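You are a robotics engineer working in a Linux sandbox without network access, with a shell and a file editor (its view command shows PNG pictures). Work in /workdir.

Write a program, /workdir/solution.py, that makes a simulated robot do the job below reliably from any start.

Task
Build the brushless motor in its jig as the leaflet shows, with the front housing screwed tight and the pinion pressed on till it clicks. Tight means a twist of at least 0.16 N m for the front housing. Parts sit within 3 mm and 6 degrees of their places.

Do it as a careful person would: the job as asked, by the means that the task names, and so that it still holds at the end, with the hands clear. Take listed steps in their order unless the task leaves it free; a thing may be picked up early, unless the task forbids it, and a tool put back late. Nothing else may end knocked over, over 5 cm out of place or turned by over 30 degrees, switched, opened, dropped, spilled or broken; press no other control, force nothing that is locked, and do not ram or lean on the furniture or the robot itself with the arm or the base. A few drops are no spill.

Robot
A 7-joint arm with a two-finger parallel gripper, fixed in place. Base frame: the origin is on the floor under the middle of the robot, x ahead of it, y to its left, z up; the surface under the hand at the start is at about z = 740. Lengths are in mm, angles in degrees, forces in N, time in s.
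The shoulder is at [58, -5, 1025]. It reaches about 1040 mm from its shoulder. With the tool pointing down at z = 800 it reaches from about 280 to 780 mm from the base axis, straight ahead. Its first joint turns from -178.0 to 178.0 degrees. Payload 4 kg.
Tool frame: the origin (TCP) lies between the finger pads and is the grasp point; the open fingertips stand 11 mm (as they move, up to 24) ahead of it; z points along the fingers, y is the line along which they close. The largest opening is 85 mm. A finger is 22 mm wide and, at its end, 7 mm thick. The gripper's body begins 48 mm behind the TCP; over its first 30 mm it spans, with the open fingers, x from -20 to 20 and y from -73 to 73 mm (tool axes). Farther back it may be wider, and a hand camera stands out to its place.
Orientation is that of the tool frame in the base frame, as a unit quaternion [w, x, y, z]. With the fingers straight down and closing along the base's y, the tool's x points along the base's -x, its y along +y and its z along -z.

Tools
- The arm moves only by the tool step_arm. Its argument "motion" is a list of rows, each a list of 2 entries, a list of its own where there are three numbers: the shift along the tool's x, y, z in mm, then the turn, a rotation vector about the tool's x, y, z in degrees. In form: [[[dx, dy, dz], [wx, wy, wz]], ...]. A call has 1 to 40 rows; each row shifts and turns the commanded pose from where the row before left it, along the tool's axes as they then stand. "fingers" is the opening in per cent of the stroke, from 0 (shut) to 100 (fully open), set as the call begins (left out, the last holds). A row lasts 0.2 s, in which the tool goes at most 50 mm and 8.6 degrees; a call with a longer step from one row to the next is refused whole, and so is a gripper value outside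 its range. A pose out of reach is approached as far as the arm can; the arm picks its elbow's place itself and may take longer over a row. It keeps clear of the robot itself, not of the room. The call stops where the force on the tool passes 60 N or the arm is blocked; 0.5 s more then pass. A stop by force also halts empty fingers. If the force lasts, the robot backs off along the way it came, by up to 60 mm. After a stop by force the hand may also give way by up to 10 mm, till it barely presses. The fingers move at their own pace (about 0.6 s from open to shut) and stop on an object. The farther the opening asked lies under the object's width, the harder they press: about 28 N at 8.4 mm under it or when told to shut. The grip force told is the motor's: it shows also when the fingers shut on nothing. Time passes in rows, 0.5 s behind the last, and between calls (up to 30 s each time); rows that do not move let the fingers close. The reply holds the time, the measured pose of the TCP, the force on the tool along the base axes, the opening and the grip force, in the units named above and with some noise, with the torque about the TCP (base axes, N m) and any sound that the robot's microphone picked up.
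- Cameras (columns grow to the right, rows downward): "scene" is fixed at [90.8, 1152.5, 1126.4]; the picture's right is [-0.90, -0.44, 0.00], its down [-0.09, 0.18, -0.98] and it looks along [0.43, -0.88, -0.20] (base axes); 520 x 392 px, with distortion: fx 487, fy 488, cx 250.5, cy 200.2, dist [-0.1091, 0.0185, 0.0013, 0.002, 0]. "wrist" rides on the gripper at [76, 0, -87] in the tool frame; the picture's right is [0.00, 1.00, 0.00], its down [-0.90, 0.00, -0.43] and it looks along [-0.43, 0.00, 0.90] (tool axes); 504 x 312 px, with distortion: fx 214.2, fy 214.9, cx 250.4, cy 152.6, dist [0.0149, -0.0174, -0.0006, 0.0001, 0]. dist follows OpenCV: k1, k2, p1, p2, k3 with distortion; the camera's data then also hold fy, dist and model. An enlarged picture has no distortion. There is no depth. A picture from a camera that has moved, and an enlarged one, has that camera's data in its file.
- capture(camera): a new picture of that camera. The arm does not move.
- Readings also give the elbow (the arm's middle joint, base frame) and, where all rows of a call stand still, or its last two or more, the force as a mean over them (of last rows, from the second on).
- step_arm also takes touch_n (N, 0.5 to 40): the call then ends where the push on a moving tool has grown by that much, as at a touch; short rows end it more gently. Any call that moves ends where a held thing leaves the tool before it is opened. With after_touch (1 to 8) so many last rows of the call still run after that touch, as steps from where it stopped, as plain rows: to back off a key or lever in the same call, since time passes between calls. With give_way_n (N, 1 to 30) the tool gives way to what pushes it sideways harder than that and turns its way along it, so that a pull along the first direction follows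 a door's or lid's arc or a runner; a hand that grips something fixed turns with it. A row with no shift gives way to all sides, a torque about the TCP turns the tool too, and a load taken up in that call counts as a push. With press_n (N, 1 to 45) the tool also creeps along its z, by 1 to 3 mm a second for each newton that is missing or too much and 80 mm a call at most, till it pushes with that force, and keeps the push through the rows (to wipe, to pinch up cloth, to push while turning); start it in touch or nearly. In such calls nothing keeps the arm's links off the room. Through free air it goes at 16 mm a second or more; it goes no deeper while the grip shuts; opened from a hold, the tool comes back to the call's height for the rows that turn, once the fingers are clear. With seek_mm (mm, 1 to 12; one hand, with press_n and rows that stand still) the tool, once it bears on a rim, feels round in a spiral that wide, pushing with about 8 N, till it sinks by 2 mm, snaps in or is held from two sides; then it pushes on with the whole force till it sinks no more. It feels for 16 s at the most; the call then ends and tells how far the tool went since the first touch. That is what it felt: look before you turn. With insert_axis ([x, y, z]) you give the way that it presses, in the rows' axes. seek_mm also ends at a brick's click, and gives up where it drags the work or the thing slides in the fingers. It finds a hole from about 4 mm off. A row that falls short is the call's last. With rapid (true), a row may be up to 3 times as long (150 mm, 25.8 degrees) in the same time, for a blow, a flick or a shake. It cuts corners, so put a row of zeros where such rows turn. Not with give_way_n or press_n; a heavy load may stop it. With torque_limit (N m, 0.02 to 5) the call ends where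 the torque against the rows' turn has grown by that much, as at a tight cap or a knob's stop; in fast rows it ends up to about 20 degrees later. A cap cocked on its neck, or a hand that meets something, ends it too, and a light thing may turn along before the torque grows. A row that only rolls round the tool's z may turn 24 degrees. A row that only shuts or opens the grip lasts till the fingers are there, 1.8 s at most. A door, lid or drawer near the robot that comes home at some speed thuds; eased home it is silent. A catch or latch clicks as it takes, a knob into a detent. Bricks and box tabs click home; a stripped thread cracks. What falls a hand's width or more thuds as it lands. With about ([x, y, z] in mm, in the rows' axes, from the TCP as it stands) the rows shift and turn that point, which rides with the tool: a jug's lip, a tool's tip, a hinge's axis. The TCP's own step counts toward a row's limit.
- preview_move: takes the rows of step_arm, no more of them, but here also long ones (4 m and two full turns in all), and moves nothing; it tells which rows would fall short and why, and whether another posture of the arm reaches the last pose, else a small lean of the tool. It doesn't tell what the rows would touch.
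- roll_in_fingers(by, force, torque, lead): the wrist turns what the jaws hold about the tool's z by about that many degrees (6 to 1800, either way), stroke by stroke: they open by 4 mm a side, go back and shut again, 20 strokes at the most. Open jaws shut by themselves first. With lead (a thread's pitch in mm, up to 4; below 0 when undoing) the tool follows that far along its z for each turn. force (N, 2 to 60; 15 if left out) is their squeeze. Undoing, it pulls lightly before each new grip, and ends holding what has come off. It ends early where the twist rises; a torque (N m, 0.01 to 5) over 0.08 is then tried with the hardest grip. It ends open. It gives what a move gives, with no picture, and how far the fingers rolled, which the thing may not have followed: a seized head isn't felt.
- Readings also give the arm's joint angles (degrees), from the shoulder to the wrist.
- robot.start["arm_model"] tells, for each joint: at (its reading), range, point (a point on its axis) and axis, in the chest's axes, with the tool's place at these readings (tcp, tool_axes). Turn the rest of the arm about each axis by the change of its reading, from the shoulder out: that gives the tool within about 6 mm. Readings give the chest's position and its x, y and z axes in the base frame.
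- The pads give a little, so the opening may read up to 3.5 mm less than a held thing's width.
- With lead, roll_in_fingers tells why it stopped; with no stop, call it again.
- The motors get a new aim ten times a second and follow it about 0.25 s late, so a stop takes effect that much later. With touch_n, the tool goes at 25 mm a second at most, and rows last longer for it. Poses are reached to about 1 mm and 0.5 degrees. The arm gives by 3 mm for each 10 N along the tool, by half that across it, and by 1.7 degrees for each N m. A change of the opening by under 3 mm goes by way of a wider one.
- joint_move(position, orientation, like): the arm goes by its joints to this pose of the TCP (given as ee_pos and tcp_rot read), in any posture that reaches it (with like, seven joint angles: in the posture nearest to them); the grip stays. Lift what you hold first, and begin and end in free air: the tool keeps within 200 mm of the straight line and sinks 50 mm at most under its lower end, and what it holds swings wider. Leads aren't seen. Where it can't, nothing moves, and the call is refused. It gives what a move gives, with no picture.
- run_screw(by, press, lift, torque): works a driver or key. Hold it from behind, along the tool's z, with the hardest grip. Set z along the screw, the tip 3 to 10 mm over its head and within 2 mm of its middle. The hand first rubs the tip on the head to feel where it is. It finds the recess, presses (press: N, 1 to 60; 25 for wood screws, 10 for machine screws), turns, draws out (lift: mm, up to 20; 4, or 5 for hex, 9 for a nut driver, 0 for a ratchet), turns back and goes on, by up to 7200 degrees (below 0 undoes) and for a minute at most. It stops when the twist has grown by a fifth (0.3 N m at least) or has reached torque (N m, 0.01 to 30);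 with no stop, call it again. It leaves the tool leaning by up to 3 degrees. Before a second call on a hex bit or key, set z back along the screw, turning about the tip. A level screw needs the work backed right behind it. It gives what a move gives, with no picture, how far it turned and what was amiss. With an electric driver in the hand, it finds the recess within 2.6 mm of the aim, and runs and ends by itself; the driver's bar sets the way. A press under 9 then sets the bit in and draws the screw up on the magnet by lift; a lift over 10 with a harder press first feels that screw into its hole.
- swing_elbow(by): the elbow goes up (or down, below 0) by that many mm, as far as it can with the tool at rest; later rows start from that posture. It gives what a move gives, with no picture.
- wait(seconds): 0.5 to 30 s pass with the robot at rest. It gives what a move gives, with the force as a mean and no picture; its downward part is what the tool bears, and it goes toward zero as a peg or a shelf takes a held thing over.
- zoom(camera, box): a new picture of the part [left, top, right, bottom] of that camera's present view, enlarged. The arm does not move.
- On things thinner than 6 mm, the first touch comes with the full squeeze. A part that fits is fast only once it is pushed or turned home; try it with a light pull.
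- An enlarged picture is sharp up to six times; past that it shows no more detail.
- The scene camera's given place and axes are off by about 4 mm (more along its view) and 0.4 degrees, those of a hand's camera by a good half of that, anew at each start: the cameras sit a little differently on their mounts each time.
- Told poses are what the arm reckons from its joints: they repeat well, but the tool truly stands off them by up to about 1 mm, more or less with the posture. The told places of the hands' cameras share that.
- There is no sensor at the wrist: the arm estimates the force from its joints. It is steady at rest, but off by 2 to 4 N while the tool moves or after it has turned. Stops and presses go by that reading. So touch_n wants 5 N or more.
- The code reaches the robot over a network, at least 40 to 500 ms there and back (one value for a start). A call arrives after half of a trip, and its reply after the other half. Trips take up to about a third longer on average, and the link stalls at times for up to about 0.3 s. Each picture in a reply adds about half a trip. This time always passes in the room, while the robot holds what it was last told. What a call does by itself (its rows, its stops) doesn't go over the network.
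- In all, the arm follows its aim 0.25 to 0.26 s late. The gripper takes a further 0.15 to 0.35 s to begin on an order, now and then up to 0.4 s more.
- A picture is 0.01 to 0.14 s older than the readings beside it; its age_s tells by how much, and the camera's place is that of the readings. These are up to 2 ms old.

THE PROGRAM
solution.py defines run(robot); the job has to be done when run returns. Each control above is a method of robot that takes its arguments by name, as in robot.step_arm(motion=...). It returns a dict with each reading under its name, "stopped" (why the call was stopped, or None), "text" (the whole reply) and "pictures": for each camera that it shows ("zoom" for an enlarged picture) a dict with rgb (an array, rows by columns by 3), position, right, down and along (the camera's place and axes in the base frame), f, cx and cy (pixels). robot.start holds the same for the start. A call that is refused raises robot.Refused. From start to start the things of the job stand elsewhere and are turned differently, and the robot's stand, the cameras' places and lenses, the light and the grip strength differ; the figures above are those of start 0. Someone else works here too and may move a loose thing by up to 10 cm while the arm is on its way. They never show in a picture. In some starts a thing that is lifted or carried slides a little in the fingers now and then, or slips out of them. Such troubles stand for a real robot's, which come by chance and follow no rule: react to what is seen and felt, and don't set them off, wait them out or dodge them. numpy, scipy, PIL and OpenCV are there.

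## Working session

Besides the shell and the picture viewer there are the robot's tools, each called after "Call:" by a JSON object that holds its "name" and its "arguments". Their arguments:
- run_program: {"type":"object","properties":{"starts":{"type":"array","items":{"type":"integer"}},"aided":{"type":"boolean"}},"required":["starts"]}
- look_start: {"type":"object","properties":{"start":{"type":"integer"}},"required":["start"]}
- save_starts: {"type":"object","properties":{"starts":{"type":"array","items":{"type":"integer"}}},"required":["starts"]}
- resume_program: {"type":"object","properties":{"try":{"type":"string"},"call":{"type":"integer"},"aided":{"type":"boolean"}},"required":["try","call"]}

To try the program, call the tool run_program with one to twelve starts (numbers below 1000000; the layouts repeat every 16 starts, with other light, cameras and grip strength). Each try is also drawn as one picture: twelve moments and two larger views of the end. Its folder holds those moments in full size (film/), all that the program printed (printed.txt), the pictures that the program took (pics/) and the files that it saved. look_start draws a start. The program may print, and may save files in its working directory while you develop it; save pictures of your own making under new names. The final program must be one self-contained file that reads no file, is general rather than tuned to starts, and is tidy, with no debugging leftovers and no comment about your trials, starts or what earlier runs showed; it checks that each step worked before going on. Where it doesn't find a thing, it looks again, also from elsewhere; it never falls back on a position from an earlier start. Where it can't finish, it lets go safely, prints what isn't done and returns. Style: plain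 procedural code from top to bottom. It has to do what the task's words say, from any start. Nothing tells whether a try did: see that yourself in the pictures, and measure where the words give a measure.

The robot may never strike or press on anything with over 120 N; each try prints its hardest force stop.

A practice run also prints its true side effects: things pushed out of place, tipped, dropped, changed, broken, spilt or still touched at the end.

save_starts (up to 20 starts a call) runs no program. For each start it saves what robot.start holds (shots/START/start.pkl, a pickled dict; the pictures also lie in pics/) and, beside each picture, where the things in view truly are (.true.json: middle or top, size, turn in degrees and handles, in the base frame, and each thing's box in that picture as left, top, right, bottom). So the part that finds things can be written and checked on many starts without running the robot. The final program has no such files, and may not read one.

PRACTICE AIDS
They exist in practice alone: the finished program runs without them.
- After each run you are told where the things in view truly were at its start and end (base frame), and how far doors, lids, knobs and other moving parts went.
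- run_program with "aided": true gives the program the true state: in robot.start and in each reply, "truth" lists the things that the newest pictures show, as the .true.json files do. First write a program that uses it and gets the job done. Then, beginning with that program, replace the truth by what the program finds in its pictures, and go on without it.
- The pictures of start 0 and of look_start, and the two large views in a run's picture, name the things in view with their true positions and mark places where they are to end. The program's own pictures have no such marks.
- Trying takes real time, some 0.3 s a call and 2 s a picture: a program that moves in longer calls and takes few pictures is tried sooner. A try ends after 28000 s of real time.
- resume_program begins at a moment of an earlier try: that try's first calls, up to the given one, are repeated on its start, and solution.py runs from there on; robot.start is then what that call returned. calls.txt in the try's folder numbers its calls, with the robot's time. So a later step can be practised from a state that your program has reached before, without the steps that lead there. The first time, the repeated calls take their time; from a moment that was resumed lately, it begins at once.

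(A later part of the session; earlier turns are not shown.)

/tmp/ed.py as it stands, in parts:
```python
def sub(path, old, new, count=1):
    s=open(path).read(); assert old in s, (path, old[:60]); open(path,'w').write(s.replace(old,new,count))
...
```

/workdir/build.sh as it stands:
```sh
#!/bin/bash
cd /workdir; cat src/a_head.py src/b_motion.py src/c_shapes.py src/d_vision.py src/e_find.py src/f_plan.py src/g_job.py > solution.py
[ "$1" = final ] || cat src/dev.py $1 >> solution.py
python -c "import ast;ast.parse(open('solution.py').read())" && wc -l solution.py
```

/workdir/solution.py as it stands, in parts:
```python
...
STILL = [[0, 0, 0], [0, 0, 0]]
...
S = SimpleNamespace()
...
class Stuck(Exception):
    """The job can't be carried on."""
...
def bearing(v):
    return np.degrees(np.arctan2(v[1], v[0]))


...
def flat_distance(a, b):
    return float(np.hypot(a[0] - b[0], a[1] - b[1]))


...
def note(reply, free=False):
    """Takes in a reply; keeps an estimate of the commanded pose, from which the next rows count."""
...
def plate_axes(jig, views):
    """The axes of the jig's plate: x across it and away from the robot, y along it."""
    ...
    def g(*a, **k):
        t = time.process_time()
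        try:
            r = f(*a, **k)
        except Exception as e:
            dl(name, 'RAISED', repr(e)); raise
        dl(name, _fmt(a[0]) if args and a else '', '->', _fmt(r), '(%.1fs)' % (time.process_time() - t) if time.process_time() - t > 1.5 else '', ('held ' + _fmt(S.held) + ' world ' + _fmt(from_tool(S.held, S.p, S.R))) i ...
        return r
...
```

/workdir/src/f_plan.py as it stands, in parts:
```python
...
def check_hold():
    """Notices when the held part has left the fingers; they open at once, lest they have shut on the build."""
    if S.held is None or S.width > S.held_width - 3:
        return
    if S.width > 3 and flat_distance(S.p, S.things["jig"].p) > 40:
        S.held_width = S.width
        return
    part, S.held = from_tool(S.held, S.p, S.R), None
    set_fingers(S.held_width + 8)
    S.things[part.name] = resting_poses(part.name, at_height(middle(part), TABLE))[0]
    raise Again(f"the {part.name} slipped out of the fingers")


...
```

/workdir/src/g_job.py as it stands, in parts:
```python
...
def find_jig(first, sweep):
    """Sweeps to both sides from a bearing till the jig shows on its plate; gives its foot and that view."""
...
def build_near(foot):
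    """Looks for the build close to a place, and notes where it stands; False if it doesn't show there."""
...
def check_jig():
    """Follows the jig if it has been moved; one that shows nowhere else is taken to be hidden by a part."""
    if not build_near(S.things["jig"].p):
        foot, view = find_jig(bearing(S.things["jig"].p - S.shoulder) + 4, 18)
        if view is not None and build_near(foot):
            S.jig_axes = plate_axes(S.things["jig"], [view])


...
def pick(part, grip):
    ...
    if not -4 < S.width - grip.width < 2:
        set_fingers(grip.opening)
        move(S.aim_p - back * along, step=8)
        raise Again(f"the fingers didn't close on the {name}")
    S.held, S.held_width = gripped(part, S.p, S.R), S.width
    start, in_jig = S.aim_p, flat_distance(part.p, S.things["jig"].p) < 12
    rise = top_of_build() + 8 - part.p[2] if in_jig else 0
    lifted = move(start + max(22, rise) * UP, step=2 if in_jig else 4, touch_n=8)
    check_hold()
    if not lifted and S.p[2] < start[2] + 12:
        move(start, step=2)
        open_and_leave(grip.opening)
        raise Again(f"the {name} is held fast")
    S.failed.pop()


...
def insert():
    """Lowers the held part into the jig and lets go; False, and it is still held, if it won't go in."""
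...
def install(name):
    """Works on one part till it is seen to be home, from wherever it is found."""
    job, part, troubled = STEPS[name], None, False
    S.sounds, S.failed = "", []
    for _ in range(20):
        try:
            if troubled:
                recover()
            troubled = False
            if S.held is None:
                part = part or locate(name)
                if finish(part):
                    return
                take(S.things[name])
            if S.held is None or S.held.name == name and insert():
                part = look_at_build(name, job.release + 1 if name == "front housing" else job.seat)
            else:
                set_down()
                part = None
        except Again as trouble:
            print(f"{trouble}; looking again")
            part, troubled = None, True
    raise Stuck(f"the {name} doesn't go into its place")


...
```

```bash
cd /workdir && grep -h -B1 -A2 "left the tool" runs/01[6-9]*/dev.txt runs/02*/dev.txt | grep "left the tool" | sed -e 's/q \[[^]]*\]//' -e "s/{.position.: \[[^]]*\]}//" | cut -c1-240 | head -70
```

```text
  97.2    #54 step_arm {} [594.8, 170.7, 834.2] F [1.3, 0.1, -1.1] Mz -0.07 w 0.0 23.3  stopped in row 2: the held thing left the tool; the commanded pose is now the measured one
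 144.4    #86 joint_move  [532.1, 230.4, 868.0] F [0.2, 0.9, 0.6] Mz 0.12 w 0.0 22.7  stopped: the held thing left the tool; the commanded pose is now the measured one
 372.6    #237 joint_move  [609.0, 127.8, 925.7] F [-2.1, -0.3, 0.2] Mz -0.04 w 0.0 23.9  stopped: the held thing left the tool; the commanded pose is now the measured one
 524.2    #268 step_arm {'touch_n': 8} [621.5, 142.9, 804.0] F [-0.6, -0.4, -0.4] Mz -0.25 w 0.0 20.0  stopped in row 6: the held thing left the tool; the commanded pose is now the measured one
 671.7    #357 joint_move  [660.1, -45.3, 915.8] F [-1.0, 1.1, 0.0] Mz -0.04 w 0.0 19.7  stopped: the held thing left the tool; the commanded pose is now the measured one
 173.8    #111 joint_move  [275.7, -516.2, 872.3] F [1.3, -1.7, -0.6] Mz -0.02 w 0.0 18.0  stopped: the held thing left the tool; the commanded pose is now the measured one
 176.5    #112 step_arm {} [275.6, -515.9, 872.3] F [2.0, -0.8, 0.1] Mz -0.05 w 0.0 18.3  stopped in row 1: the held thing left the tool; the commanded pose is now the measured one
 669.5    #333 step_arm {} [669.1, 82.0, 901.1] F [2.4, 0.5, -0.6] Mz 0.11 w 0.0 30.5  stopped in row 1: the held thing left the tool; the commanded pose is now the measured one
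 728.4    #368 joint_move  [641.6, 37.5, 830.8] F [0.5, 2.4, 0.6] Mz 0.21 w 0.0 31.3  stopped: the held thing left the tool; the commanded pose is now the measured one
 787.7    #404 joint_move  [544.3, 32.5, 816.9] F [-3.6, 0.1, -1.0] Mz 0.27 w 0.0 31.0  stopped: the held thing left the tool; the commanded pose is now the measured one
 586.8    #286 joint_move  [527.5, 133.4, 831.4] F [0.8, 0.0, -1.6] Mz 0.02 w 0.0 26.9  stopped: the held thing left the tool; the commanded pose is now the measured one
 622.8    #309 joint_move  [565.5, 57.1, 849.7] F [0.5, -0.4, 0.6] Mz 0.0 w 0.0 26.1  stopped: the held thing left the tool; the commanded pose is now the measured one
 744.9    #379 joint_move  [622.8, -119.3, 865.8] F [1.3, 0.3, -0.6] Mz -0.05 w 0.0 26.8  stopped: the held thing left the tool; the commanded pose is now the measured one
 552.0    #314 joint_move  [605.6, -0.9, 857.7] F [-0.4, 2.2, 1.1] Mz 0.16 w 0.0 26.5  stopped: the held thing left the tool; the commanded pose is now the measured one
 270.1    #158 step_arm {'touch_n': 8} [470.3, 239.2, 799.1] F [-1.7, 1.5, 0.4] Mz -0.13 w 0.0 23.5  stopped in row 6: the held thing left the tool; the commanded pose is now the measured one
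 425.2    #253 step_arm {} [389.1, 312.4, 882.4] F [1.7, 1.8, -0.1] Mz -0.09 w 0.0 23.2  stopped in row 3: the held thing left the tool; the commanded pose is now the measured one
 427.4    #254 step_arm {} [389.1, 312.3, 882.2] F [0.9, 1.6, 0.6] Mz 0.12 w 0.0 23.8  stopped in row 1: the held thing left the tool; the commanded pose is now the measured one
1155.9    #658 joint_move  [627.2, -65.6, 1064.3] F [0.9, -0.5, -2.3] Mz 0.16 w 0.0 27.2  heard: thud stopped: the held thing left the tool; the commanded pose is now the measured one
 262.1    #154 step_arm {} [487.9, 102.8, 866.6] F [-0.5, 0.0, 1.0] Mz 0.06 w 0.0 29.0  stopped in row 3: the held thing left the tool; the commanded pose is now the measured one
 318.1    #188 joint_move  [462.8, 137.3, 831.9] F [-1.2, 0.5, -0.9] Mz 0.32 w 0.0 29.0  stopped: the held thing left the tool; the commanded pose is now the measured one
 532.7    #311 joint_move  [286.8, -626.6, 831.9] F [0.3, 0.4, 0.6] Mz -0.01 w 0.0 20.8  stopped: the held thing left the tool; the commanded pose is now the measured one
 594.3    #282 joint_move  [548.4, 297.1, 920.3] F [0.8, 0.5, -0.7] Mz 0.0 w 1.5 1.5  heard: thud stopped: the held thing left the tool; the commanded pose is now the measured one
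 216.2    #125 joint_move  [608.5, -154.7, 843.8] F [0.1, -0.1, 0.7] Mz -0.01 w 0.0 32.5  stopped: the held thing left the tool; the commanded pose is now the measured one
 148.8    #82 joint_move  [439.7, 232.9, 867.0] F [0.2, 0.4, 0.1] Mz 0.08 w 0.0 34.8  stopped: the held thing left the tool; the commanded pose is now the measured one
 386.6    #219 joint_move  [509.0, 210.8, 865.6] F [-0.6, 0.9, 0.6] Mz 0.01 w 0.0 34.0  stopped: the held thing left the tool; the commanded pose is now the measured one
 581.2    #333 joint_move  [459.2, -135.6, 809.8] F [-1.1, -0.4, -1.5] Mz -0.07 w 0.0 34.5  stopped: the held thing left the tool; the commanded pose is now the measured one
 471.5    #259 joint_move  [615.0, -162.2, 876.5] F [1.1, -1.4, 0.0] Mz 0.07 w 0.0 32.9  stopped: the held thing left the tool; the commanded pose is now the measured one
 694.1    #354 step_arm {'touch_n': 8} [571.4, 138.8, 824.9] F [-1.0, 6.0, 4.2] Mz -0.34 w 0.0 32.0  stopped in row 12: the held thing left the tool; the commanded pose is now the measured one
 440.7    #200 joint_move  [497.5, -226.9, 847.3] F [-0.8, -0.7, 3.4] Mz -0.06 w 0.0 22.0  stopped: the held thing left the tool; the commanded pose is now the measured one
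 308.4    #164 joint_move  [549.0, 144.2, 867.0] F [-0.7, -0.7, -0.2] Mz 0.12 w 0.0 18.9  stopped: the held thing left the tool; the commanded pose is now the measured one
1471.5    #805 step_arm {} [489.4, 57.0, 897.5] F [-0.9, 0.5, 0.3] Mz -0.03 w 0.0 22.2  stopped in row 5: the held thing left the tool; the commanded pose is now the measured one
 876.6    #499 step_arm {'touch_n': 8} [543.1, 69.1, 787.2] F [1.3, 0.3, -1.4] Mz -0.11 w 0.0 22.5  stopped in row 6: the held thing left the tool; the commanded pose is now the measured one
1810.6    #988 joint_move  [619.2, -30.2, 912.7] F [1.1, -1.7, 0.4] Mz -0.21 w 0.0 24.7  heard: thud stopped: the held thing left the tool; the commanded pose is now the measured one
1956.8    #1061 joint_move  [530.2, 37.7, 813.6] F [0.4, -0.7, 1.5] Mz 0.21 w 0.0 25.9  stopped: the held thing left the tool; the commanded pose is now the measured one
 387.9    #176 joint_move  [706.7, 160.3, 866.9] F [1.6, -2.0, 0.1] Mz -0.05 w 0.0 25.0  stopped: the held thing left the tool; the commanded pose is now the measured one
1505.5    #697 step_arm {} [575.7, 26.9, 842.7] F [0.3, -2.1, 1.0] Mz -0.13 w 0.0 22.1  stopped in row 2: the held thing left the tool; the commanded pose is now the measured one
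 958.3    #538 step_arm {} [606.9, 37.3, 829.8] F [0.8, -0.9, 1.2] Mz -0.09 w 0.0 18.1  stopped in row 2: the held thing left the tool; the commanded pose is now the measured one
 186.0    #107 step_arm {} [621.0, 169.0, 867.0] F [-0.4, 0.9, 0.7] Mz 0.05 w 0.0 27.7  stopped in row 2: the held thing left the tool; the commanded pose is now the measured one
 399.2    #241 step_arm {} [455.9, 176.9, 865.0] F [0.0, 0.3, -1.8] Mz -0.03 w 0.0 28.6  stopped in row 3: the held thing left the tool; the commanded pose is now the measured one
 973.1    #554 step_arm {} [477.4, -179.4, 901.5] F [-0.8, 0.7, 0.9] Mz -0.06 w 0.0 29.1  stopped in row 6: the held thing left the tool; the commanded pose is now the measured one
 250.2    #112 step_arm {} [490.2, 147.3, 775.6] F [-0.1, 0.2, -0.7] Mz -0.15 w 0.0 20.2  stopped in row 1: the held thing left the tool; the commanded pose is now the measured one
 130.4    #60 joint_move  [545.0, 222.4, 815.6] F [0.7, -0.9, 0.9] Mz 0.03 w 0.0 19.1  stopped: the held thing left the tool; the commanded pose is now the measured one
1173.2    #593 step_arm {'touch_n': 8} [651.1, 458.2, 798.1] F [0.5, 1.7, 0.0] Mz -0.2 w 0.0 20.7  stopped in row 6: the held thing left the tool; the commanded pose is now the measured one
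1752.8    #48 step_arm {} [673.3, -72.6, 807.2] F [-0.5, 0.7, 1.8] Mz 0.05 w 0.0 28.2  stopped in row 1: the held thing left the tool; the commanded pose is now the measured one
1940.3    #176 joint_move  [588.2, -128.6, 975.9] F [-2.6, 1.6, 0.7] Mz 0.19 w 8.4 2.6  stopped: the held thing left the tool; the commanded pose is now the measured one
```

```bash
cd /workdir && cp -r src /tmp/src_027 && cat > /tmp/e1.py <<'EOF'
import sys; sys.path.insert(0,'/tmp')
from ed import *
sub('src/f_plan.py', '''    if S.width > 3 and flat_distance(S.p, S.things["jig"].p) > 40:
        S.held_width = S.width
        return
''', '''    if flat_distance(S.p, S.things["jig"].p) > 40:
        note(S.robot.step_arm(motion=[STILL] * 3), free=True)
        if S.width > 3:
            S.held_width = S.width
            return
''')
sub('src/g_job.py', '''    """Follows the jig if it has been moved; one that shows nowhere else is taken to be hidden by a part."""
    if not build_near(S.things["jig"].p):
        foot, view = find_jig(bearing(S.things["jig"].p - S.shoulder) + 4, 18)
        if view is not None and build_near(foot):
            S.jig_axes = plate_axes(S.things["jig"], [view])
''', '''    """Follows the jig if it has been moved; False if it shows nowhere, as when a fallen part hides it."""
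    if build_near(S.things["jig"].p):
        return True
    foot, view = find_jig(bearing(S.things["jig"].p - S.shoulder) + 4, 18)
    if view is None or not build_near(foot):
        return False
    S.jig_axes = plate_axes(S.things["jig"], [view])
    return True
''')
sub('src/g_job.py', '''    check_hold()
    check_jig()

''', '''    check_hold()
    if not check_jig() and S.held is not None:
        S.misses += 1
        if S.misses > 2:
            raise Stuck("the build can't be made out")

''')
sub('src/g_job.py', '''    S.sounds, S.failed = "", []
''', '''    S.sounds, S.failed, S.misses = "", [], 0
''')
EOF
python /tmp/e1.py && ./build.sh && awk 'length > 120' solution.py | wc -l; ls shots | head -30; ls pics
```

```text
1755 solution.py
25
0
1
10
1003
1018
11
12
13
14
15
16
17
18
19
2
26
29
3
35
4
42
5
6
7
8
9
a.png
b.png
cl.png
m_scene0.png
m_scene1.png
m_wrist0.png
m_wrist1.png
sv.png
```

View /workdir/start0/pics/000_scene.png

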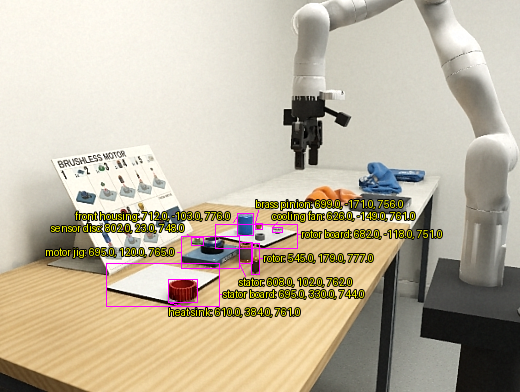

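Call:
{"name": "run_program", "arguments": {"starts": [240,241,242,243,244,245,246,247,248,249,250,252], "aided": true}}

```text
start 240: the program ran to its end; ended at 582 s after 328 calls; force stops 0; side effects: none; picture: runs/028_start240/film.png
truly, at the start (base frame, mm): sensor disc middle [802.0, 23.0, 748.0], turned 167.0 degrees; stator middle [608.0, 102.0, 762.0], turned 4.0 degrees; rotor middle [545.0, 179.0, 777.0], turned 105.0 degrees; cooling fan middle [626.0, -149.0, 761.0], turned -100.0 degrees; heat sink middle [610.0, 384.0, 761.0], turned 49.0 degrees; front housing middle [712.0, -103.0, 776.0], turned -96.0 degrees; brass pinion middle [699.0, -171.0, 756.0], turned -74.0 degrees; motor jig middle [695.0, 120.0, 765.0], turned -90.0 degrees; rotor board middle [682.0, -118.0, 751.0], turned -100.0 degrees
truly, at the end (base frame, mm): heat sink middle [695.0, 120.0, 790.0], turned 24.0 degrees; front housing middle [695.0, 120.0, 812.0], turned -76.0 degrees; brass pinion middle [695.0, 120.0, 852.0], turned -48.0 degrees; motor jig middle [695.0, 120.0, 765.0], turned -90.0 degrees; rotor board middle [682.0, -118.0, 751.0], turned -100.0 degrees; stator board middle [695.0, 330.0, 744.0], turned -90.0 degrees; motor leaflet middle [953.0, 146.0, 873.0], turned -85.0 degrees
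the sensor disc is in place
the stator is in place
the rotor is in place
the cooling fan is in place
the front housing is in place
the heat sink is in place
the pinion is in place

start 241: the program ran to its end; ended at 670 s after 336 calls; force stops 0; side effects: none; picture: runs/028_start241/film.png
truly, at the start (base frame, mm): sensor disc middle [580.0, 360.0, 756.0], turned 16.0 degrees; stator middle [453.0, 334.0, 762.0], turned -130.0 degrees; rotor middle [499.0, 197.0, 777.0], turned -117.0 degrees; cooling fan middle [523.0, -55.0, 761.0], turned -90.0 degrees; heat sink middle [665.0, 396.0, 761.0], turned 78.0 degrees; front housing middle [606.0, 6.0, 776.0], turned -4.0 degrees; brass pinion middle [608.0, -63.0, 756.0], turned -90.0 degrees; stator board middle [595.0, 380.0, 744.0], turned -90.0 degrees; motor jig middle [595.0, 170.0, 765.0], turned -90.0 degrees; rotor board middle [573.0, -15.0, 751.0], turned -90.0 degrees
truly, at the end (base frame, mm): heat sink middle [595.0, 170.0, 790.0], turned 62.0 degrees; front housing middle [595.0, 170.0, 812.0], turned 13.0 degrees; brass pinion middle [595.0, 170.0, 852.0], turned -66.0 degrees; motor jig middle [595.0, 170.0, 765.0], turned -90.0 degrees; rotor board middle [573.0, -15.0, 751.0], turned -90.0 degrees; stator board middle [595.0, 380.0, 744.0], turned -90.0 degrees; motor leaflet middle [847.0, 153.0, 873.0], turned -95.0 degrees
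the sensor disc is in place
the stator is in place
the rotor is in place
the cooling fan is in place
the front housing is in place
the heat sink is in place
the pinion is in place

start 242: the program ran to its end; ended at 704 s after 411 calls; force stops 0; side effects: none; picture: runs/028_start242/film.png
truly, at the start (base frame, mm): sensor disc middle [748.0, 184.0, 748.0], turned -156.0 degrees; stator middle [707.0, 536.0, 762.0], turned 18.0 degrees; rotor middle [504.0, -23.0, 777.0], turned -143.0 degrees; cooling fan middle [595.0, -80.0, 761.0], turned -90.0 degrees; heat sink middle [634.0, 421.0, 761.0], turned -131.0 degrees; front housing middle [682.0, 40.0, 776.0], turned 165.0 degrees; brass pinion middle [677.0, -58.0, 756.0], turned 41.0 degrees; motor jig middle [645.0, 170.0, 765.0], turned -90.0 degrees; stator board middle [645.0, 380.0, 744.0], turned -90.0 degrees; rotor board middle [645.0, -40.0, 751.0], turned -90.0 degrees
truly, at the end (base frame, mm): heat sink middle [645.0, 171.0, 790.0], turned -152.0 degrees; front housing middle [645.0, 170.0, 812.0], turned 179.0 degrees; brass pinion middle [645.0, 171.0, 852.0], turned 65.0 degrees; motor jig middle [645.0, 170.0, 765.0], turned -90.0 degrees; rotor board middle [645.0, -40.0, 751.0], turned -90.0 degrees; stator board middle [645.0, 380.0, 744.0], turned -90.0 degrees; motor leaflet middle [915.0, 142.0, 873.0], turned -88.0 degrees
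the sensor disc is in place
the stator is in place
the rotor is in place
the cooling fan is in place
the front housing is in place
the heat sink is in place
the pinion is no longer where it was; looking again
the pinion is in place

start 243: the program ran to its end; ended at 722 s after 418 calls; force stops 0; side effects: none; picture: runs/028_start243/film.png
truly, at the start (base frame, mm): sensor disc middle [633.0, 367.0, 756.0], turned -112.0 degrees; stator middle [431.0, 241.0, 762.0], turned 73.0 degrees; rotor middle [444.0, -139.0, 750.0], turned 99.0 degrees; cooling fan middle [552.0, -217.0, 761.0], turned -79.0 degrees; heat sink middle [554.0, 237.0, 761.0], turned -73.0 degrees; front housing middle [628.0, -126.0, 776.0], turned -79.0 degrees; brass pinion middle [619.0, -187.0, 756.0], turned 161.0 degrees; motor jig middle [595.0, 70.0, 765.0], turned -90.0 degrees; rotor board middle [593.0, -168.0, 751.0], turned -79.0 degrees; stator board middle [595.0, 280.0, 744.0], turned -90.0 degrees; motor leaflet middle [850.0, 72.0, 873.0], turned -88.0 degrees
truly, at the end (base frame, mm): heat sink middle [595.0, 70.0, 790.0], turned -88.0 degrees; front housing middle [595.0, 70.0, 812.0], turned -59.0 degrees; brass pinion middle [595.0, 70.0, 852.0], turned -173.0 degrees; motor jig middle [595.0, 70.0, 765.0], turned -90.0 degrees; stator board middle [595.0, 280.0, 744.0], turned -90.0 degrees; rotor board middle [593.0, -168.0, 751.0], turned -79.0 degrees; motor leaflet middle [850.0, 72.0, 873.0], turned -88.0 degrees
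the sensor disc is in place
the stator is in place
the rotor is in place
the cooling fan is in place
the front housing is in place
the heat sink is no longer where it was; looking again
the heat sink is in place
the pinion is in place

start 244: the program ran to its end; ended at 572 s after 317 calls; force stops 0; side effects: none; picture: runs/028_start244/film.png
truly, at the start (base frame, mm): sensor disc middle [699.0, 244.0, 748.0], turned 40.0 degrees; stator middle [686.0, 464.0, 770.0], turned -103.0 degrees; rotor middle [452.0, 360.0, 777.0], turned 95.0 degrees; cooling fan middle [547.0, -53.0, 761.0], turned -87.0 degrees; heat sink middle [347.0, 376.0, 753.0], turned 59.0 degrees; front housing middle [637.0, 43.0, 776.0], turned -105.0 degrees; brass pinion middle [632.0, -56.0, 756.0], turned -87.0 degrees; rotor board middle [594.0, -10.0, 751.0], turned -87.0 degrees; motor jig middle [595.0, 220.0, 765.0], turned -90.0 degrees
truly, at the end (base frame, mm): heat sink middle [595.0, 220.0, 790.0], turned 29.0 degrees; front housing middle [595.0, 220.0, 812.0], turned -87.0 degrees; brass pinion middle [595.0, 220.0, 852.0], turned -58.0 degrees; motor jig middle [595.0, 220.0, 765.0], turned -90.0 degrees; rotor board middle [595.0, -10.0, 751.0], turned -87.0 degrees; stator board middle [612.0, 437.0, 744.0], turned -88.0 degrees; motor leaflet middle [858.0, 237.0, 873.0], turned -89.0 degrees
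the sensor disc is in place
the stator is in place
the rotor is in place
the cooling fan is in place
the front housing is in place
the heat sink is in place
the pinion is in place

start 245: the program ran to its end; ended at 656 s after 351 calls; force stops 0; side effects: none; picture: runs/028_start245/film.png
truly, at the start (base frame, mm): sensor disc middle [704.0, 176.0, 756.0], turned 4.0 degrees; stator middle [622.0, 169.0, 770.0], turned 49.0 degrees; rotor middle [666.0, -398.0, 777.0], turned 32.0 degrees; cooling fan middle [545.0, -330.0, 761.0], turned -90.0 degrees; heat sink middle [716.0, -13.0, 753.0], turned 174.0 degrees; front housing middle [637.0, -255.0, 776.0], turned -90.0 degrees; brass pinion middle [639.0, -319.0, 756.0], turned -151.0 degrees; stator board middle [627.0, 129.0, 744.0], turned -87.0 degrees; motor jig middle [595.0, -80.0, 765.0], turned -90.0 degrees
truly, at the end (base frame, mm): heat sink middle [595.0, -80.0, 790.0], turned 166.0 degrees; front housing middle [595.0, -80.0, 812.0], turned -75.0 degrees; brass pinion middle [595.0, -80.0, 852.0], turned -131.0 degrees; motor jig middle [595.0, -80.0, 765.0], turned -90.0 degrees; rotor board middle [595.0, -290.0, 751.0], turned -90.0 degrees; stator board middle [627.0, 129.0, 744.0], turned -87.0 degrees; motor leaflet middle [863.0, -84.0, 873.0], turned -90.0 degrees
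the sensor disc is in place
the stator is in place
the rotor is in place
the cooling fan is in place
the front housing is in place
the heat sink is in place
the pinion is in place

start 246: the program ran to its end; ended at 706 s after 370 calls; force stops 0; side effects: none; picture: runs/028_start246/film.png
truly, at the start (base frame, mm): sensor disc middle [695.0, 254.0, 753.0], turned 177.0 degrees; stator middle [512.0, 303.0, 770.0], turned 57.0 degrees; rotor middle [703.0, -20.0, 777.0], turned 101.0 degrees; cooling fan middle [533.0, -123.0, 761.0], turned -82.0 degrees; heat sink middle [444.0, 447.0, 753.0], turned 51.0 degrees; front housing middle [613.0, -35.0, 776.0], turned -82.0 degrees; brass pinion middle [615.0, -86.0, 756.0], turned 81.0 degrees; stator board middle [595.0, 330.0, 744.0], turned -90.0 degrees; motor jig middle [595.0, 120.0, 765.0], turned -90.0 degrees; motor leaflet middle [848.0, 205.0, 873.0], turned -88.0 degrees; rotor board middle [577.0, -76.0, 751.0], turned -82.0 degrees
truly, at the end (base frame, mm): heat sink middle [595.0, 121.0, 790.0], turned 13.0 degrees; front housing middle [595.0, 120.0, 812.0], turned -63.0 degrees; brass pinion middle [596.0, 120.0, 852.0], turned 102.0 degrees; motor jig middle [595.0, 120.0, 765.0], turned -90.0 degrees; rotor board middle [577.0, -76.0, 751.0], turned -82.0 degrees; stator board middle [595.0, 330.0, 744.0], turned -90.0 degrees; motor leaflet middle [848.0, 205.0, 873.0], turned -88.0 degrees
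the sensor disc is in place
the stator is in place
the rotor is in place
the cooling fan is in place
the front housing is no longer where it was; looking again
the front housing is in place
the heat sink is in place
the pinion is in place

start 247: the program ran to its end; ended at 624 s after 328 calls; force stops 0; side effects: none; picture: runs/028_start247/film.png
truly, at the start (base frame, mm): sensor disc middle [440.0, 309.0, 748.0], turned 70.0 degrees; stator middle [426.0, 217.0, 762.0], turned -1.0 degrees; rotor middle [493.0, -239.0, 785.0], turned 44.0 degrees; cooling fan middle [524.0, -189.0, 761.0], turned -89.0 degrees; heat sink middle [698.0, 8.0, 753.0], turned 86.0 degrees; front housing middle [635.0, -86.0, 776.0], turned -177.0 degrees; brass pinion middle [609.0, -196.0, 756.0], turned -89.0 degrees; rotor board middle [574.0, -149.0, 751.0], turned -89.0 degrees; motor jig middle [595.0, 70.0, 765.0], turned -90.0 degrees
truly, at the end (base frame, mm): heat sink middle [595.0, 70.0, 790.0], turned 93.0 degrees; front housing middle [595.0, 70.0, 812.0], turned -160.0 degrees; brass pinion middle [595.0, 71.0, 852.0], turned -62.0 degrees; motor jig middle [595.0, 70.0, 765.0], turned -90.0 degrees; rotor board middle [574.0, -149.0, 751.0], turned -89.0 degrees; stator board middle [627.0, 275.0, 744.0], turned -83.0 degrees; motor leaflet middle [859.0, 7.0, 873.0], turned -91.0 degrees
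the sensor disc is in place
the stator is in place
the rotor is in place
the cooling fan is in place
the front housing is in place
the heat sink is in place
the pinion is in place

start 248: the program ran to its end; ended at 783 s after 402 calls; force stops 0; side effects: none; picture: runs/028_start248/film.png
truly, at the start (base frame, mm): sensor disc middle [546.0, 222.0, 748.0], turned -117.0 degrees; stator middle [467.0, 89.0, 762.0], turned 70.0 degrees; rotor middle [774.0, 191.0, 777.0], turned 179.0 degrees; cooling fan middle [601.0, -154.0, 761.0], turned -71.0 degrees; heat sink middle [464.0, 336.0, 753.0], turned -91.0 degrees; front housing middle [664.0, -53.0, 776.0], turned -71.0 degrees; brass pinion middle [684.0, -133.0, 756.0], turned -71.0 degrees; rotor board middle [636.0, -100.0, 751.0], turned -71.0 degrees; motor jig middle [645.0, 120.0, 765.0], turned -90.0 degrees
truly, at the end (base frame, mm): heat sink middle [645.0, 120.0, 790.0], turned -119.0 degrees; front housing middle [645.0, 120.0, 812.0], turned -54.0 degrees; brass pinion middle [645.0, 121.0, 852.0], turned -47.0 degrees; motor jig middle [645.0, 120.0, 765.0], turned -90.0 degrees; rotor board middle [636.0, -100.0, 751.0], turned -71.0 degrees; stator board middle [653.0, 322.0, 744.0], turned -84.0 degrees; motor leaflet middle [915.0, 188.0, 873.0], turned -89.0 degrees
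the sensor disc is in place
the stator is in place
the rotor slipped out of the fingers; looking again
the rotor is in place
the cooling fan is in place
the front housing is in place
the heat sink is in place
the pinion is in place

start 249: the program ran to its end; ended at 594 s after 343 calls; force stops 0; side effects: none; picture: runs/028_start249/film.png
truly, at the start (base frame, mm): sensor disc middle [691.0, 51.0, 748.0], turned -118.0 degrees; stator middle [421.0, 89.0, 762.0], turned -128.0 degrees; rotor middle [648.0, -198.0, 777.0], turned -59.0 degrees; cooling fan middle [545.0, -130.0, 761.0], turned -90.0 degrees; heat sink middle [653.0, 460.0, 753.0], turned -116.0 degrees; front housing middle [637.0, -55.0, 776.0], turned -90.0 degrees; brass pinion middle [643.0, -114.0, 756.0], turned 33.0 degrees; motor jig middle [595.0, 120.0, 765.0], turned -90.0 degrees; rotor board middle [595.0, -90.0, 751.0], turned -90.0 degrees; stator board middle [617.0, 342.0, 744.0], turned -99.0 degrees
truly, at the end (base frame, mm): heat sink middle [595.0, 120.0, 790.0], turned -141.0 degrees; front housing middle [595.0, 120.0, 812.0], turned -71.0 degrees; brass pinion middle [595.0, 120.0, 852.0], turned 57.0 degrees; motor jig middle [595.0, 120.0, 765.0], turned -90.0 degrees; rotor board middle [595.0, -90.0, 751.0], turned -90.0 degrees; stator board middle [617.0, 342.0, 744.0], turned -99.0 degrees; motor leaflet middle [846.0, 101.0, 873.0], turned -91.0 degrees
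the sensor disc is in place
the stator is in place
the rotor is in place
the cooling fan is in place
the front housing is in place
the heat sink is in place
the pinion is in place

start 250: the program ran to its end; ended at 836 s after 401 calls; force stops 0; side effects: none; picture: runs/028_start250/film.png
truly, at the start (base frame, mm): sensor disc middle [704.0, 350.0, 753.0], turned -13.0 degrees; stator middle [491.0, 471.0, 762.0], turned 87.0 degrees; rotor middle [730.0, -93.0, 777.0], turned -1.0 degrees; cooling fan middle [543.0, -126.0, 761.0], turned -87.0 degrees; heat sink middle [415.0, 203.0, 753.0], turned -169.0 degrees; front housing middle [632.0, 51.0, 763.0], turned 176.0 degrees; brass pinion middle [628.0, -130.0, 756.0], turned -87.0 degrees; stator board middle [599.0, 361.0, 744.0], turned -80.0 degrees; motor jig middle [595.0, 170.0, 765.0], turned -90.0 degrees
truly, at the end (base frame, mm): heat sink middle [595.0, 170.0, 790.0], turned 180.0 degrees; front housing middle [595.0, 170.0, 812.0], turned -114.0 degrees; brass pinion middle [595.0, 170.0, 852.0], turned -57.0 degrees; motor jig middle [595.0, 170.0, 765.0], turned -90.0 degrees; rotor board middle [591.0, -84.0, 751.0], turned -87.0 degrees; stator board middle [599.0, 361.0, 744.0], turned -80.0 degrees; motor leaflet middle [851.0, 180.0, 873.0], turned -93.0 degrees
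the sensor disc is in place
the stator is in place
the rotor is in place
the cooling fan is in place
the front housing is no longer where it was; looking again
the front housing is in place
the heat sink is in place
the pinion is in place

start 252: the program ran to its end; ended at 665 s after 414 calls; force stops 0; side effects: none; picture: runs/028_start252/film.png
truly, at the start (base frame, mm): sensor disc middle [549.0, 367.0, 756.0], turned 97.0 degrees; stator middle [697.0, 143.0, 762.0], turned 179.0 degrees; rotor middle [589.0, -178.0, 777.0], turned -131.0 degrees; cooling fan middle [516.0, -56.0, 761.0], turned -99.0 degrees; heat sink middle [706.0, 476.0, 759.0], turned 43.0 degrees; front housing middle [614.0, -26.0, 776.0], turned -24.0 degrees; brass pinion middle [599.0, -77.0, 756.0], turned -99.0 degrees; motor jig middle [595.0, 170.0, 765.0], turned -90.0 degrees; rotor board middle [572.0, -24.0, 751.0], turned -99.0 degrees
truly, at the end (base frame, mm): heat sink middle [595.0, 170.0, 790.0], turned -16.0 degrees; front housing middle [595.0, 170.0, 812.0], turned -3.0 degrees; brass pinion middle [595.0, 171.0, 852.0], turned -73.0 degrees; motor jig middle [595.0, 170.0, 765.0], turned -90.0 degrees; rotor board middle [572.0, -24.0, 751.0], turned -99.0 degrees; stator board middle [621.0, 396.0, 744.0], turned -82.0 degrees; motor leaflet middle [856.0, 171.0, 873.0], turned -91.0 degrees
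the sensor disc is in place
the stator is in place
the rotor is in place
the cooling fan is in place
the front housing is in place
the heat sink is in place
the pinion is in place
```

View /workdir/runs/028_start250/film.png

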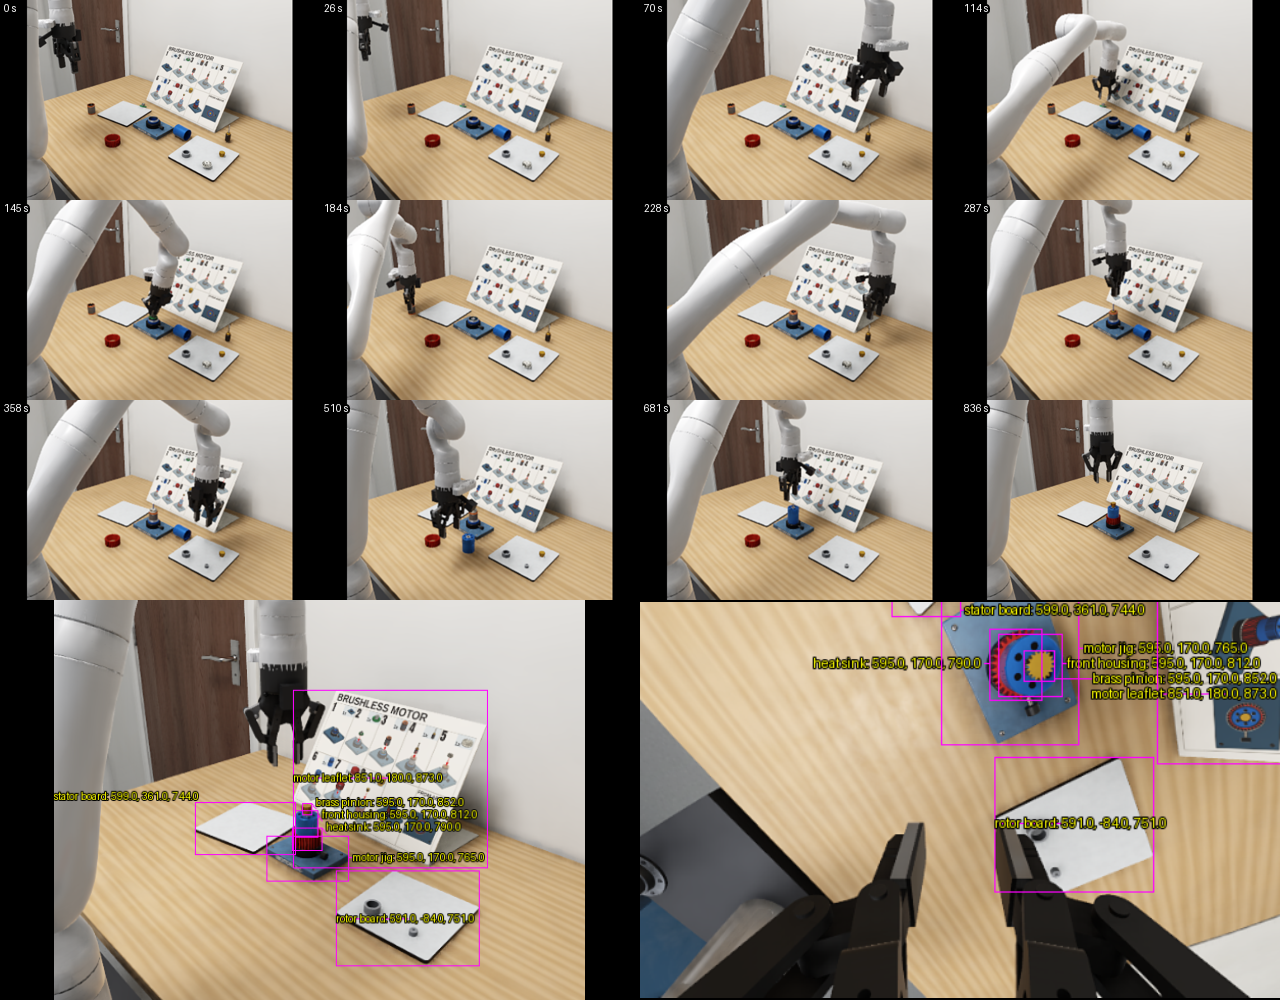

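```bash
cd /workdir; for d in runs/028_start24[0-3]; do echo == $d; grep -h "roll_in\|torque_limit\|twist_check\|snap\|press_n" $d/dev.txt | sed -e 's/q \[[^]]*\]//' | cut -c1-330; done; ls runs/028_start240
```

```text
== runs/028_start240
 337.0    #217 roll_in_fingers {'by': 1200, 'lead': np.float64(1.5), 'torque': 0.22, 'force': 20} [695.6, 120.2, 840.5] F [-1.0, -0.5, -0.3] Mz -0.07 w 67.3 0.0  fingers rolled: 900.0 strokes: 6
 401.7    #218 roll_in_fingers {'by': 1200, 'lead': np.float64(1.5), 'torque': 0.22, 'force': 20} [695.1, 120.2, 840.6] F [0.6, -0.4, 1.6] Mz 0.07 w 66.3 0.0  fingers rolled: 180.0 strokes: 4 stopped: the twist at the wrist rose to the torque asked for
 456.3    #233 step_arm {'torque_limit': 0.6} [696.1, 120.9, 837.6] F [1.5, -0.8, 1.8] Mz -0.21 w 44.6 29.8  stopped in row 6: the torque grew by the amount asked; the commanded pose is now the measured one
 462.2    #237 step_arm {'torque_limit': 0.6} [696.5, 120.7, 837.7] F [1.1, -1.1, -0.4] Mz 0.03 w 44.6 30.4 
 470.1 twist_check <front housing [695.8, 120.1, 812.2] tilt 0.3 b138 s 0.82 err[0.8, 0.1, 0.2] t0 y-76> -> True  
 571.8    #321 step_arm {'touch_n': 7} [695.9, 119.9, 870.5] F [-2.4, -0.4, 4.4] Mz 0.07 w 20.1 31.2  heard: snap
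== runs/028_start241
 391.7    #229 roll_in_fingers {'by': 1200, 'lead': np.float64(1.5), 'torque': 0.22, 'force': 20} [594.7, 169.8, 839.6] F [4.5, 1.7, -1.7] Mz -0.26 w 67.3 0.1  fingers rolled: 910.0 strokes: 6
 458.0    #230 roll_in_fingers {'by': 1200, 'lead': np.float64(1.5), 'torque': 0.22, 'force': 20} [595.1, 170.3, 838.9] F [2.1, 0.7, -2.5] Mz -0.13 w 67.3 0.0  fingers rolled: 144.0 strokes: 3 stopped: the twist at the wrist rose to the torque asked for
 516.2    #248 step_arm {'torque_limit': 0.6} [595.0, 170.0, 838.7] F [1.0, 0.0, -1.2] Mz 0.56 w 44.6 27.8 
 524.7    #252 step_arm {'torque_limit': 0.6} [594.0, 169.5, 839.0] F [-0.3, -0.3, 1.8] Mz 0.39 w 43.9 26.3 
 532.5 twist_check <front housing [594.9, 169.8, 812.5] tilt 0.3 b142 s 0.75 err[-0.1, -0.2, 0.5] t0 y13> -> True  
 657.9    #330 step_arm {'press_n': 15} [596.0, 170.0, 883.1] F [-2.7, -0.9, 14.8] Mz 0.1 w 0.0 18.1  heard: snap
== runs/028_start242
 382.7    #259 roll_in_fingers {'by': 1200, 'lead': np.float64(1.5), 'torque': 0.22, 'force': 20} [644.3, 170.1, 840.3] F [-0.7, 1.4, 2.8] Mz -0.01 w 66.8 0.2  fingers rolled: 900.0 strokes: 6
 448.5    #260 roll_in_fingers {'by': 1200, 'lead': np.float64(1.5), 'torque': 0.22, 'force': 20} [644.6, 170.7, 839.9] F [-0.7, -0.1, 1.7] Mz -0.08 w 66.4 0.0  fingers rolled: 144.0 strokes: 3 stopped: the twist at the wrist rose to the torque asked for
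 501.9    #278 step_arm {'torque_limit': 0.6} [644.4, 170.6, 837.9] F [-1.2, -0.8, 0.4] Mz 0.14 w 44.5 38.8  stopped in row 5: the torque grew by the amount asked; the commanded pose is now the measured one
 508.3    #282 step_arm {'torque_limit': 0.6} [644.8, 171.0, 837.9] F [1.8, 1.5, -2.7] Mz -0.22 w 44.5 39.4  stopped in row 3: the torque grew by the amount asked; the commanded pose is now the measured one
 512.9 twist_check <front housing [644.2, 170.7, 812.0] tilt 0.3 b80 s 0.75 err[-0.8, 0.7, -0.0] t0 y179> -> True  
 694.1    #405 step_arm {'press_n': 15} [644.8, 171.1, 883.2] F [-4.4, -1.7, 15.3] Mz 0.11 w 0.0 30.1  heard: snap
== runs/028_start243
 438.7    #286 roll_in_fingers {'by': 1200, 'lead': np.float64(1.5), 'torque': 0.22, 'force': 20} [594.9, 70.2, 839.6] F [0.8, -3.9, -11.9] Mz 0.14 w 67.2 0.0  fingers rolled: 920.0 strokes: 6
 504.1    #287 roll_in_fingers {'by': 1200, 'lead': np.float64(1.5), 'torque': 0.22, 'force': 20} [594.9, 70.4, 839.5] F [0.5, -1.6, -4.2] Mz 0.04 w 66.8 0.1  fingers rolled: 143.0 strokes: 3 stopped: the twist at the wrist rose to the torque asked for
 553.4    #301 step_arm {'torque_limit': 0.6} [593.6, 69.6, 838.3] F [-0.1, -0.1, 3.2] Mz 0.04 w 44.4 30.7  stopped in row 7: the torque grew by the amount asked; the commanded pose is now the measured one
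 559.3    #305 step_arm {'torque_limit': 0.6} [593.7, 69.7, 838.4] F [-0.6, 1.6, 0.7] Mz -0.15 w 44.4 32.1  stopped in row 3: the torque grew by the amount asked; the commanded pose is now the measured one
 564.0 twist_check <front housing [595.1, 70.0, 812.1] tilt 0.4 b95 s 0.73 err[0.1, 0.0, 0.1] t0 y-59> -> True  
 714.2    #412 step_arm {'fingers': 37.64705882352941} [595.1, 70.6, 869.2] F [-0.6, 0.0, -0.4] Mz 0.03 w 31.6 0.1  heard: snap
calls.txt
dev.txt
film
film.png
log.pkl
pics
printed.txt
solution.py
```

```bash
cd /workdir && grep -l "crack" runs/*/dev.txt; grep -h "heard" runs/0[12]*/dev.txt | grep -o "heard: [a-z ,]*" | sort | uniq -c; ./build.sh final; python - <<'EOF'
import ast,collections
src=open('solution.py').read(); t=ast.parse(src)
uses=collections.Counter(n.id for n in ast.walk(t) if isinstance(n,ast.Name) and isinstance(n.ctx,ast.Load))
for n in t.body:
    names=[n.name] if isinstance(n,(ast.FunctionDef,ast.ClassDef)) else [x.id for tg in getattr(n,'targets',[]) for x in ast.walk(tg) if isinstance(x,ast.Name)]
    for k in names:
        if uses[k]<1: print('unused',k)
# unused locals / args
for f in ast.walk(t):
    if isinstance(f,ast.FunctionDef):
        st={x.id for x in ast.walk(f) if isinstance(x,ast.Name) and isinstance(x.ctx,ast.Store)}|{a.arg for a in f.args.args}
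        ld={x.id for x in ast.walk(f) if isinstance(x,ast.Name) and isinstance(x.ctx,ast.Load)}
        if st-ld-{'_'}: print(f.name, st-ld)
top={n.name for n in t.body if isinstance(n,ast.FunctionDef)}
for f in t.body:
    if isinstance(f,ast.FunctionDef):
        st={x.id for x in ast.walk(f) if isinstance(x,ast.Name) and isinstance(x.ctx,ast.Store)}|{a.arg for g in ast.walk(f) if isinstance(g,(ast.FunctionDef,ast.Lambda)) for a in g.args.args}
        if st&top: print('shadow',f.name,st&top)
# used before defined
pos={n.name:i for i,n in enumerate(t.body) if isinstance(n,ast.FunctionDef)}
for f in t.body:
    if isinstance(f,ast.FunctionDef):
        late={x.id for x in ast.walk(f) if isinstance(x,ast.Name) and pos.get(x.id,-1)>pos[f.name]}
        if late: print('late',f.name,late)
print([f.name for f in t.body if isinstance(f,ast.FunctionDef) and not ast.get_docstring(f)])
attrs=collections.Counter((x.attr,type(x.ctx).__name__) for x in ast.walk(t) if isinstance(x,ast.Attribute) and isinstance(x.value,ast.Name) and x.value.id=='S')
print(sorted(attrs.items()))
EOF
awk 'length > 120 {print FILENAME": "FNR": "length": "$0}' src/[a-g]_*.py
```

```text
     53 heard: snap
      3 heard: snap stopped in row 
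     10 heard: thud
      3 heard: thud stopped
1693 solution.py
unused run
step {'landmark', 'width', 'lean', 'catches', 'release', 'seat', 'low'}
shadow between {'step'}
shadow move {'step'}
shadow solve {'step'}
shadow fit {'step'}
shadow calibrate {'step'}
shadow colour_match {'grid'}
shadow cells {'step'}
late turn_onto {'angle'}
late lean_and_yaw {'within_reach'}
late between {'step'}
late move {'step'}
late make_view {'mount'}
late contour {'direction'}
late solve {'step'}
late fit {'step'}
late calibrate {'step'}
late colour_match {'grid'}
late cells {'step'}
late clearance {'from_tool'}
late travel {'check_hold'}
late inspect_on_jig {'look_at_build'}
['unit', 'turn', 'angle', 'heading', 'bearing', 'wrap', 'at_height', 'flat_distance', 'reachable', 'set_fingers', 'middle', 'end_for_end', 'is_lying', 'hidden_by_fingers', 'make_view', 'project', 'on_plane', 'pixel_size', 'in_sight', 'sample', 'direction', 'misfit', 'ramp', 'look_up', 'built', 'likeliest', 'contrast', 'leaflet_gap', 'to_tool', 'from_tool', 'widest_height', 'top_of_build', 'lean_of', 'goes_straight_in', 'placing_in_jig', 'picture_of_box', 'inward', 'survey_from', 'on_the_table', 'shift_build', 'held_level', 'feel_for_hole', 'push_home', 'run']
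[(('R', 'Load'), 26), (('R', 'Store'), 1), (('aim_R', 'Load'), 12), (('aim_R', 'Store'), 5), (('aim_p', 'Load'), 12), (('aim_p', 'Store'), 5), (('boards', 'Load'), 2), (('boards', 'Store'), 2), (('done', 'Load'), 7), (('done', 'Store'), 1), (('failed', 'Load'), 3), (('failed', 'Store'), 1), (('held', 'Load'), 32), (('held', 'Store'), 5), (('held_width', 'Load'), 2), (('held_width', 'Store'), 2), (('holders', 'Load'), 1), (('holders', 'Store'), 2), (('jig_axes', 'Load'), 6), (('jig_axes', 'Store'), 2), (('leaflet', 'Load'), 2), (('leaflet', 'Store'), 2), (('lens', 'Load'), 3), (('lens', 'Store'), 1), (('misses', 'Load'), 1), (('misses', 'Store'), 2), (('mount', 'Load'), 7), (('mount', 'Store'), 3), (('p', 'Load'), 43), (('p', 'Store'), 1), (('reply', 'Load'), 7), (('reply', 'Store'), 1), (('robot', 'Load'), 10), (('robot', 'Store'), 1), (('shoulder', 'Load'), 26), (('shoulder', 'Store'), 1), (('sounds', 'Load'), 2), (('sounds', 'Store'), 3), (('survey', 'Load'), 7), (('survey', 'Store'), 1), (('things', 'Load'), 43), (('things', 'Store'), 1), (('width', 'Load'), 18), (('width', 'Store'), 1)]
src/b_motion.py: 119: 123:     """Poses on a straight line, or on an arc round the robot if the way is long, that keep the last joint off its stop."""
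src/c_shapes.py: 10: 122:         return [(centre + r * heading(a), heading(a + 90)) for a in np.linspace(0, 360, int(8 + 2.6 * r), endpoint=False)]
src/c_shapes.py: 19: 123:         fine += [mark for a in np.arange(0, 360, period) for mark in circle(holes[1] * heading(a) + height * UP, holes[2])]
src/d_vision.py: 58: 121:                 points.append(heights + r * heading(bearing(eye) + side * np.degrees(np.arccos(r / np.hypot(*eye[:2])))))
src/e_find.py: 78: 121:             edges = look_up(view, direction(normals[::every]), project(view, points[::every]) + offsets[:, None]).mean(1)
src/e_find.py: 97: 121:         tilts = [(tilt, 16) for tilt in (30, 45, 60, 75, 90, 105, 120, 135, 150) if tilt <= 90 or name not in REVERSIBLE]
src/e_find.py: 225: 124:         nearest = sorted(views, key=lambda view: (-in_sight(view, surface(cup)).mean(), flat_distance(view.eye, cup.p)))[:2]
src/f_plan.py: 193: 123:     return moved(held, middle(held) * [0, -1, 0], turn_onto(axis, axis * ([0, 1, 0] if abs(axis[1]) > 0.7 else [1, 0, 1])))
src/f_plan.py: 278: 121:             grip.cost += sum(120 * (np.linalg.norm(grip.p - old.p) < 20 and abs(grip.R.T @ old.R).diagonal().min() > 0.9)
src/f_plan.py: 313: 123:         if views and 400 < flat_distance(spot, S.shoulder) < 660 and np.hypot(*(points - spot)[:, :2].T).min() > room + 15:
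src/g_job.py: 156: 128:             S.boards = [find_board(S.things["jig"].p + side * 230 * S.jig_axes[:, 1], S.jig_axes, S.survey) for side in (-1, 1)]
src/g_job.py: 164: 122:     """Looks closely for a part within leeway of a place, at one of the levels above the table; None if it isn't there."""
src/g_job.py: 167: 122:     frame = grid(([1, 0, 0], [-reach, reach]), ([0, 1, 0], [-reach, reach]), (UP, [levels[0], levels[-1] + shape.height]))
src/g_job.py: 172: 121:             poses = [pose for level in levels for pose in resting_poses(name, at_height(place, TABLE + level + 8), care)]
src/g_job.py: 224: 129:             part = likeliest([part, inspect_on_jig(name, place) if off < 45 else inspect(name, place, (0, 18)[:1 + (off < 90)])])
src/g_job.py: 303: 125:     poses = [moved(part, pads - turn(side, a) @ pads - drop * UP, turn(side, a)) for drop in range(1, 22, 4) for a in swings]
```

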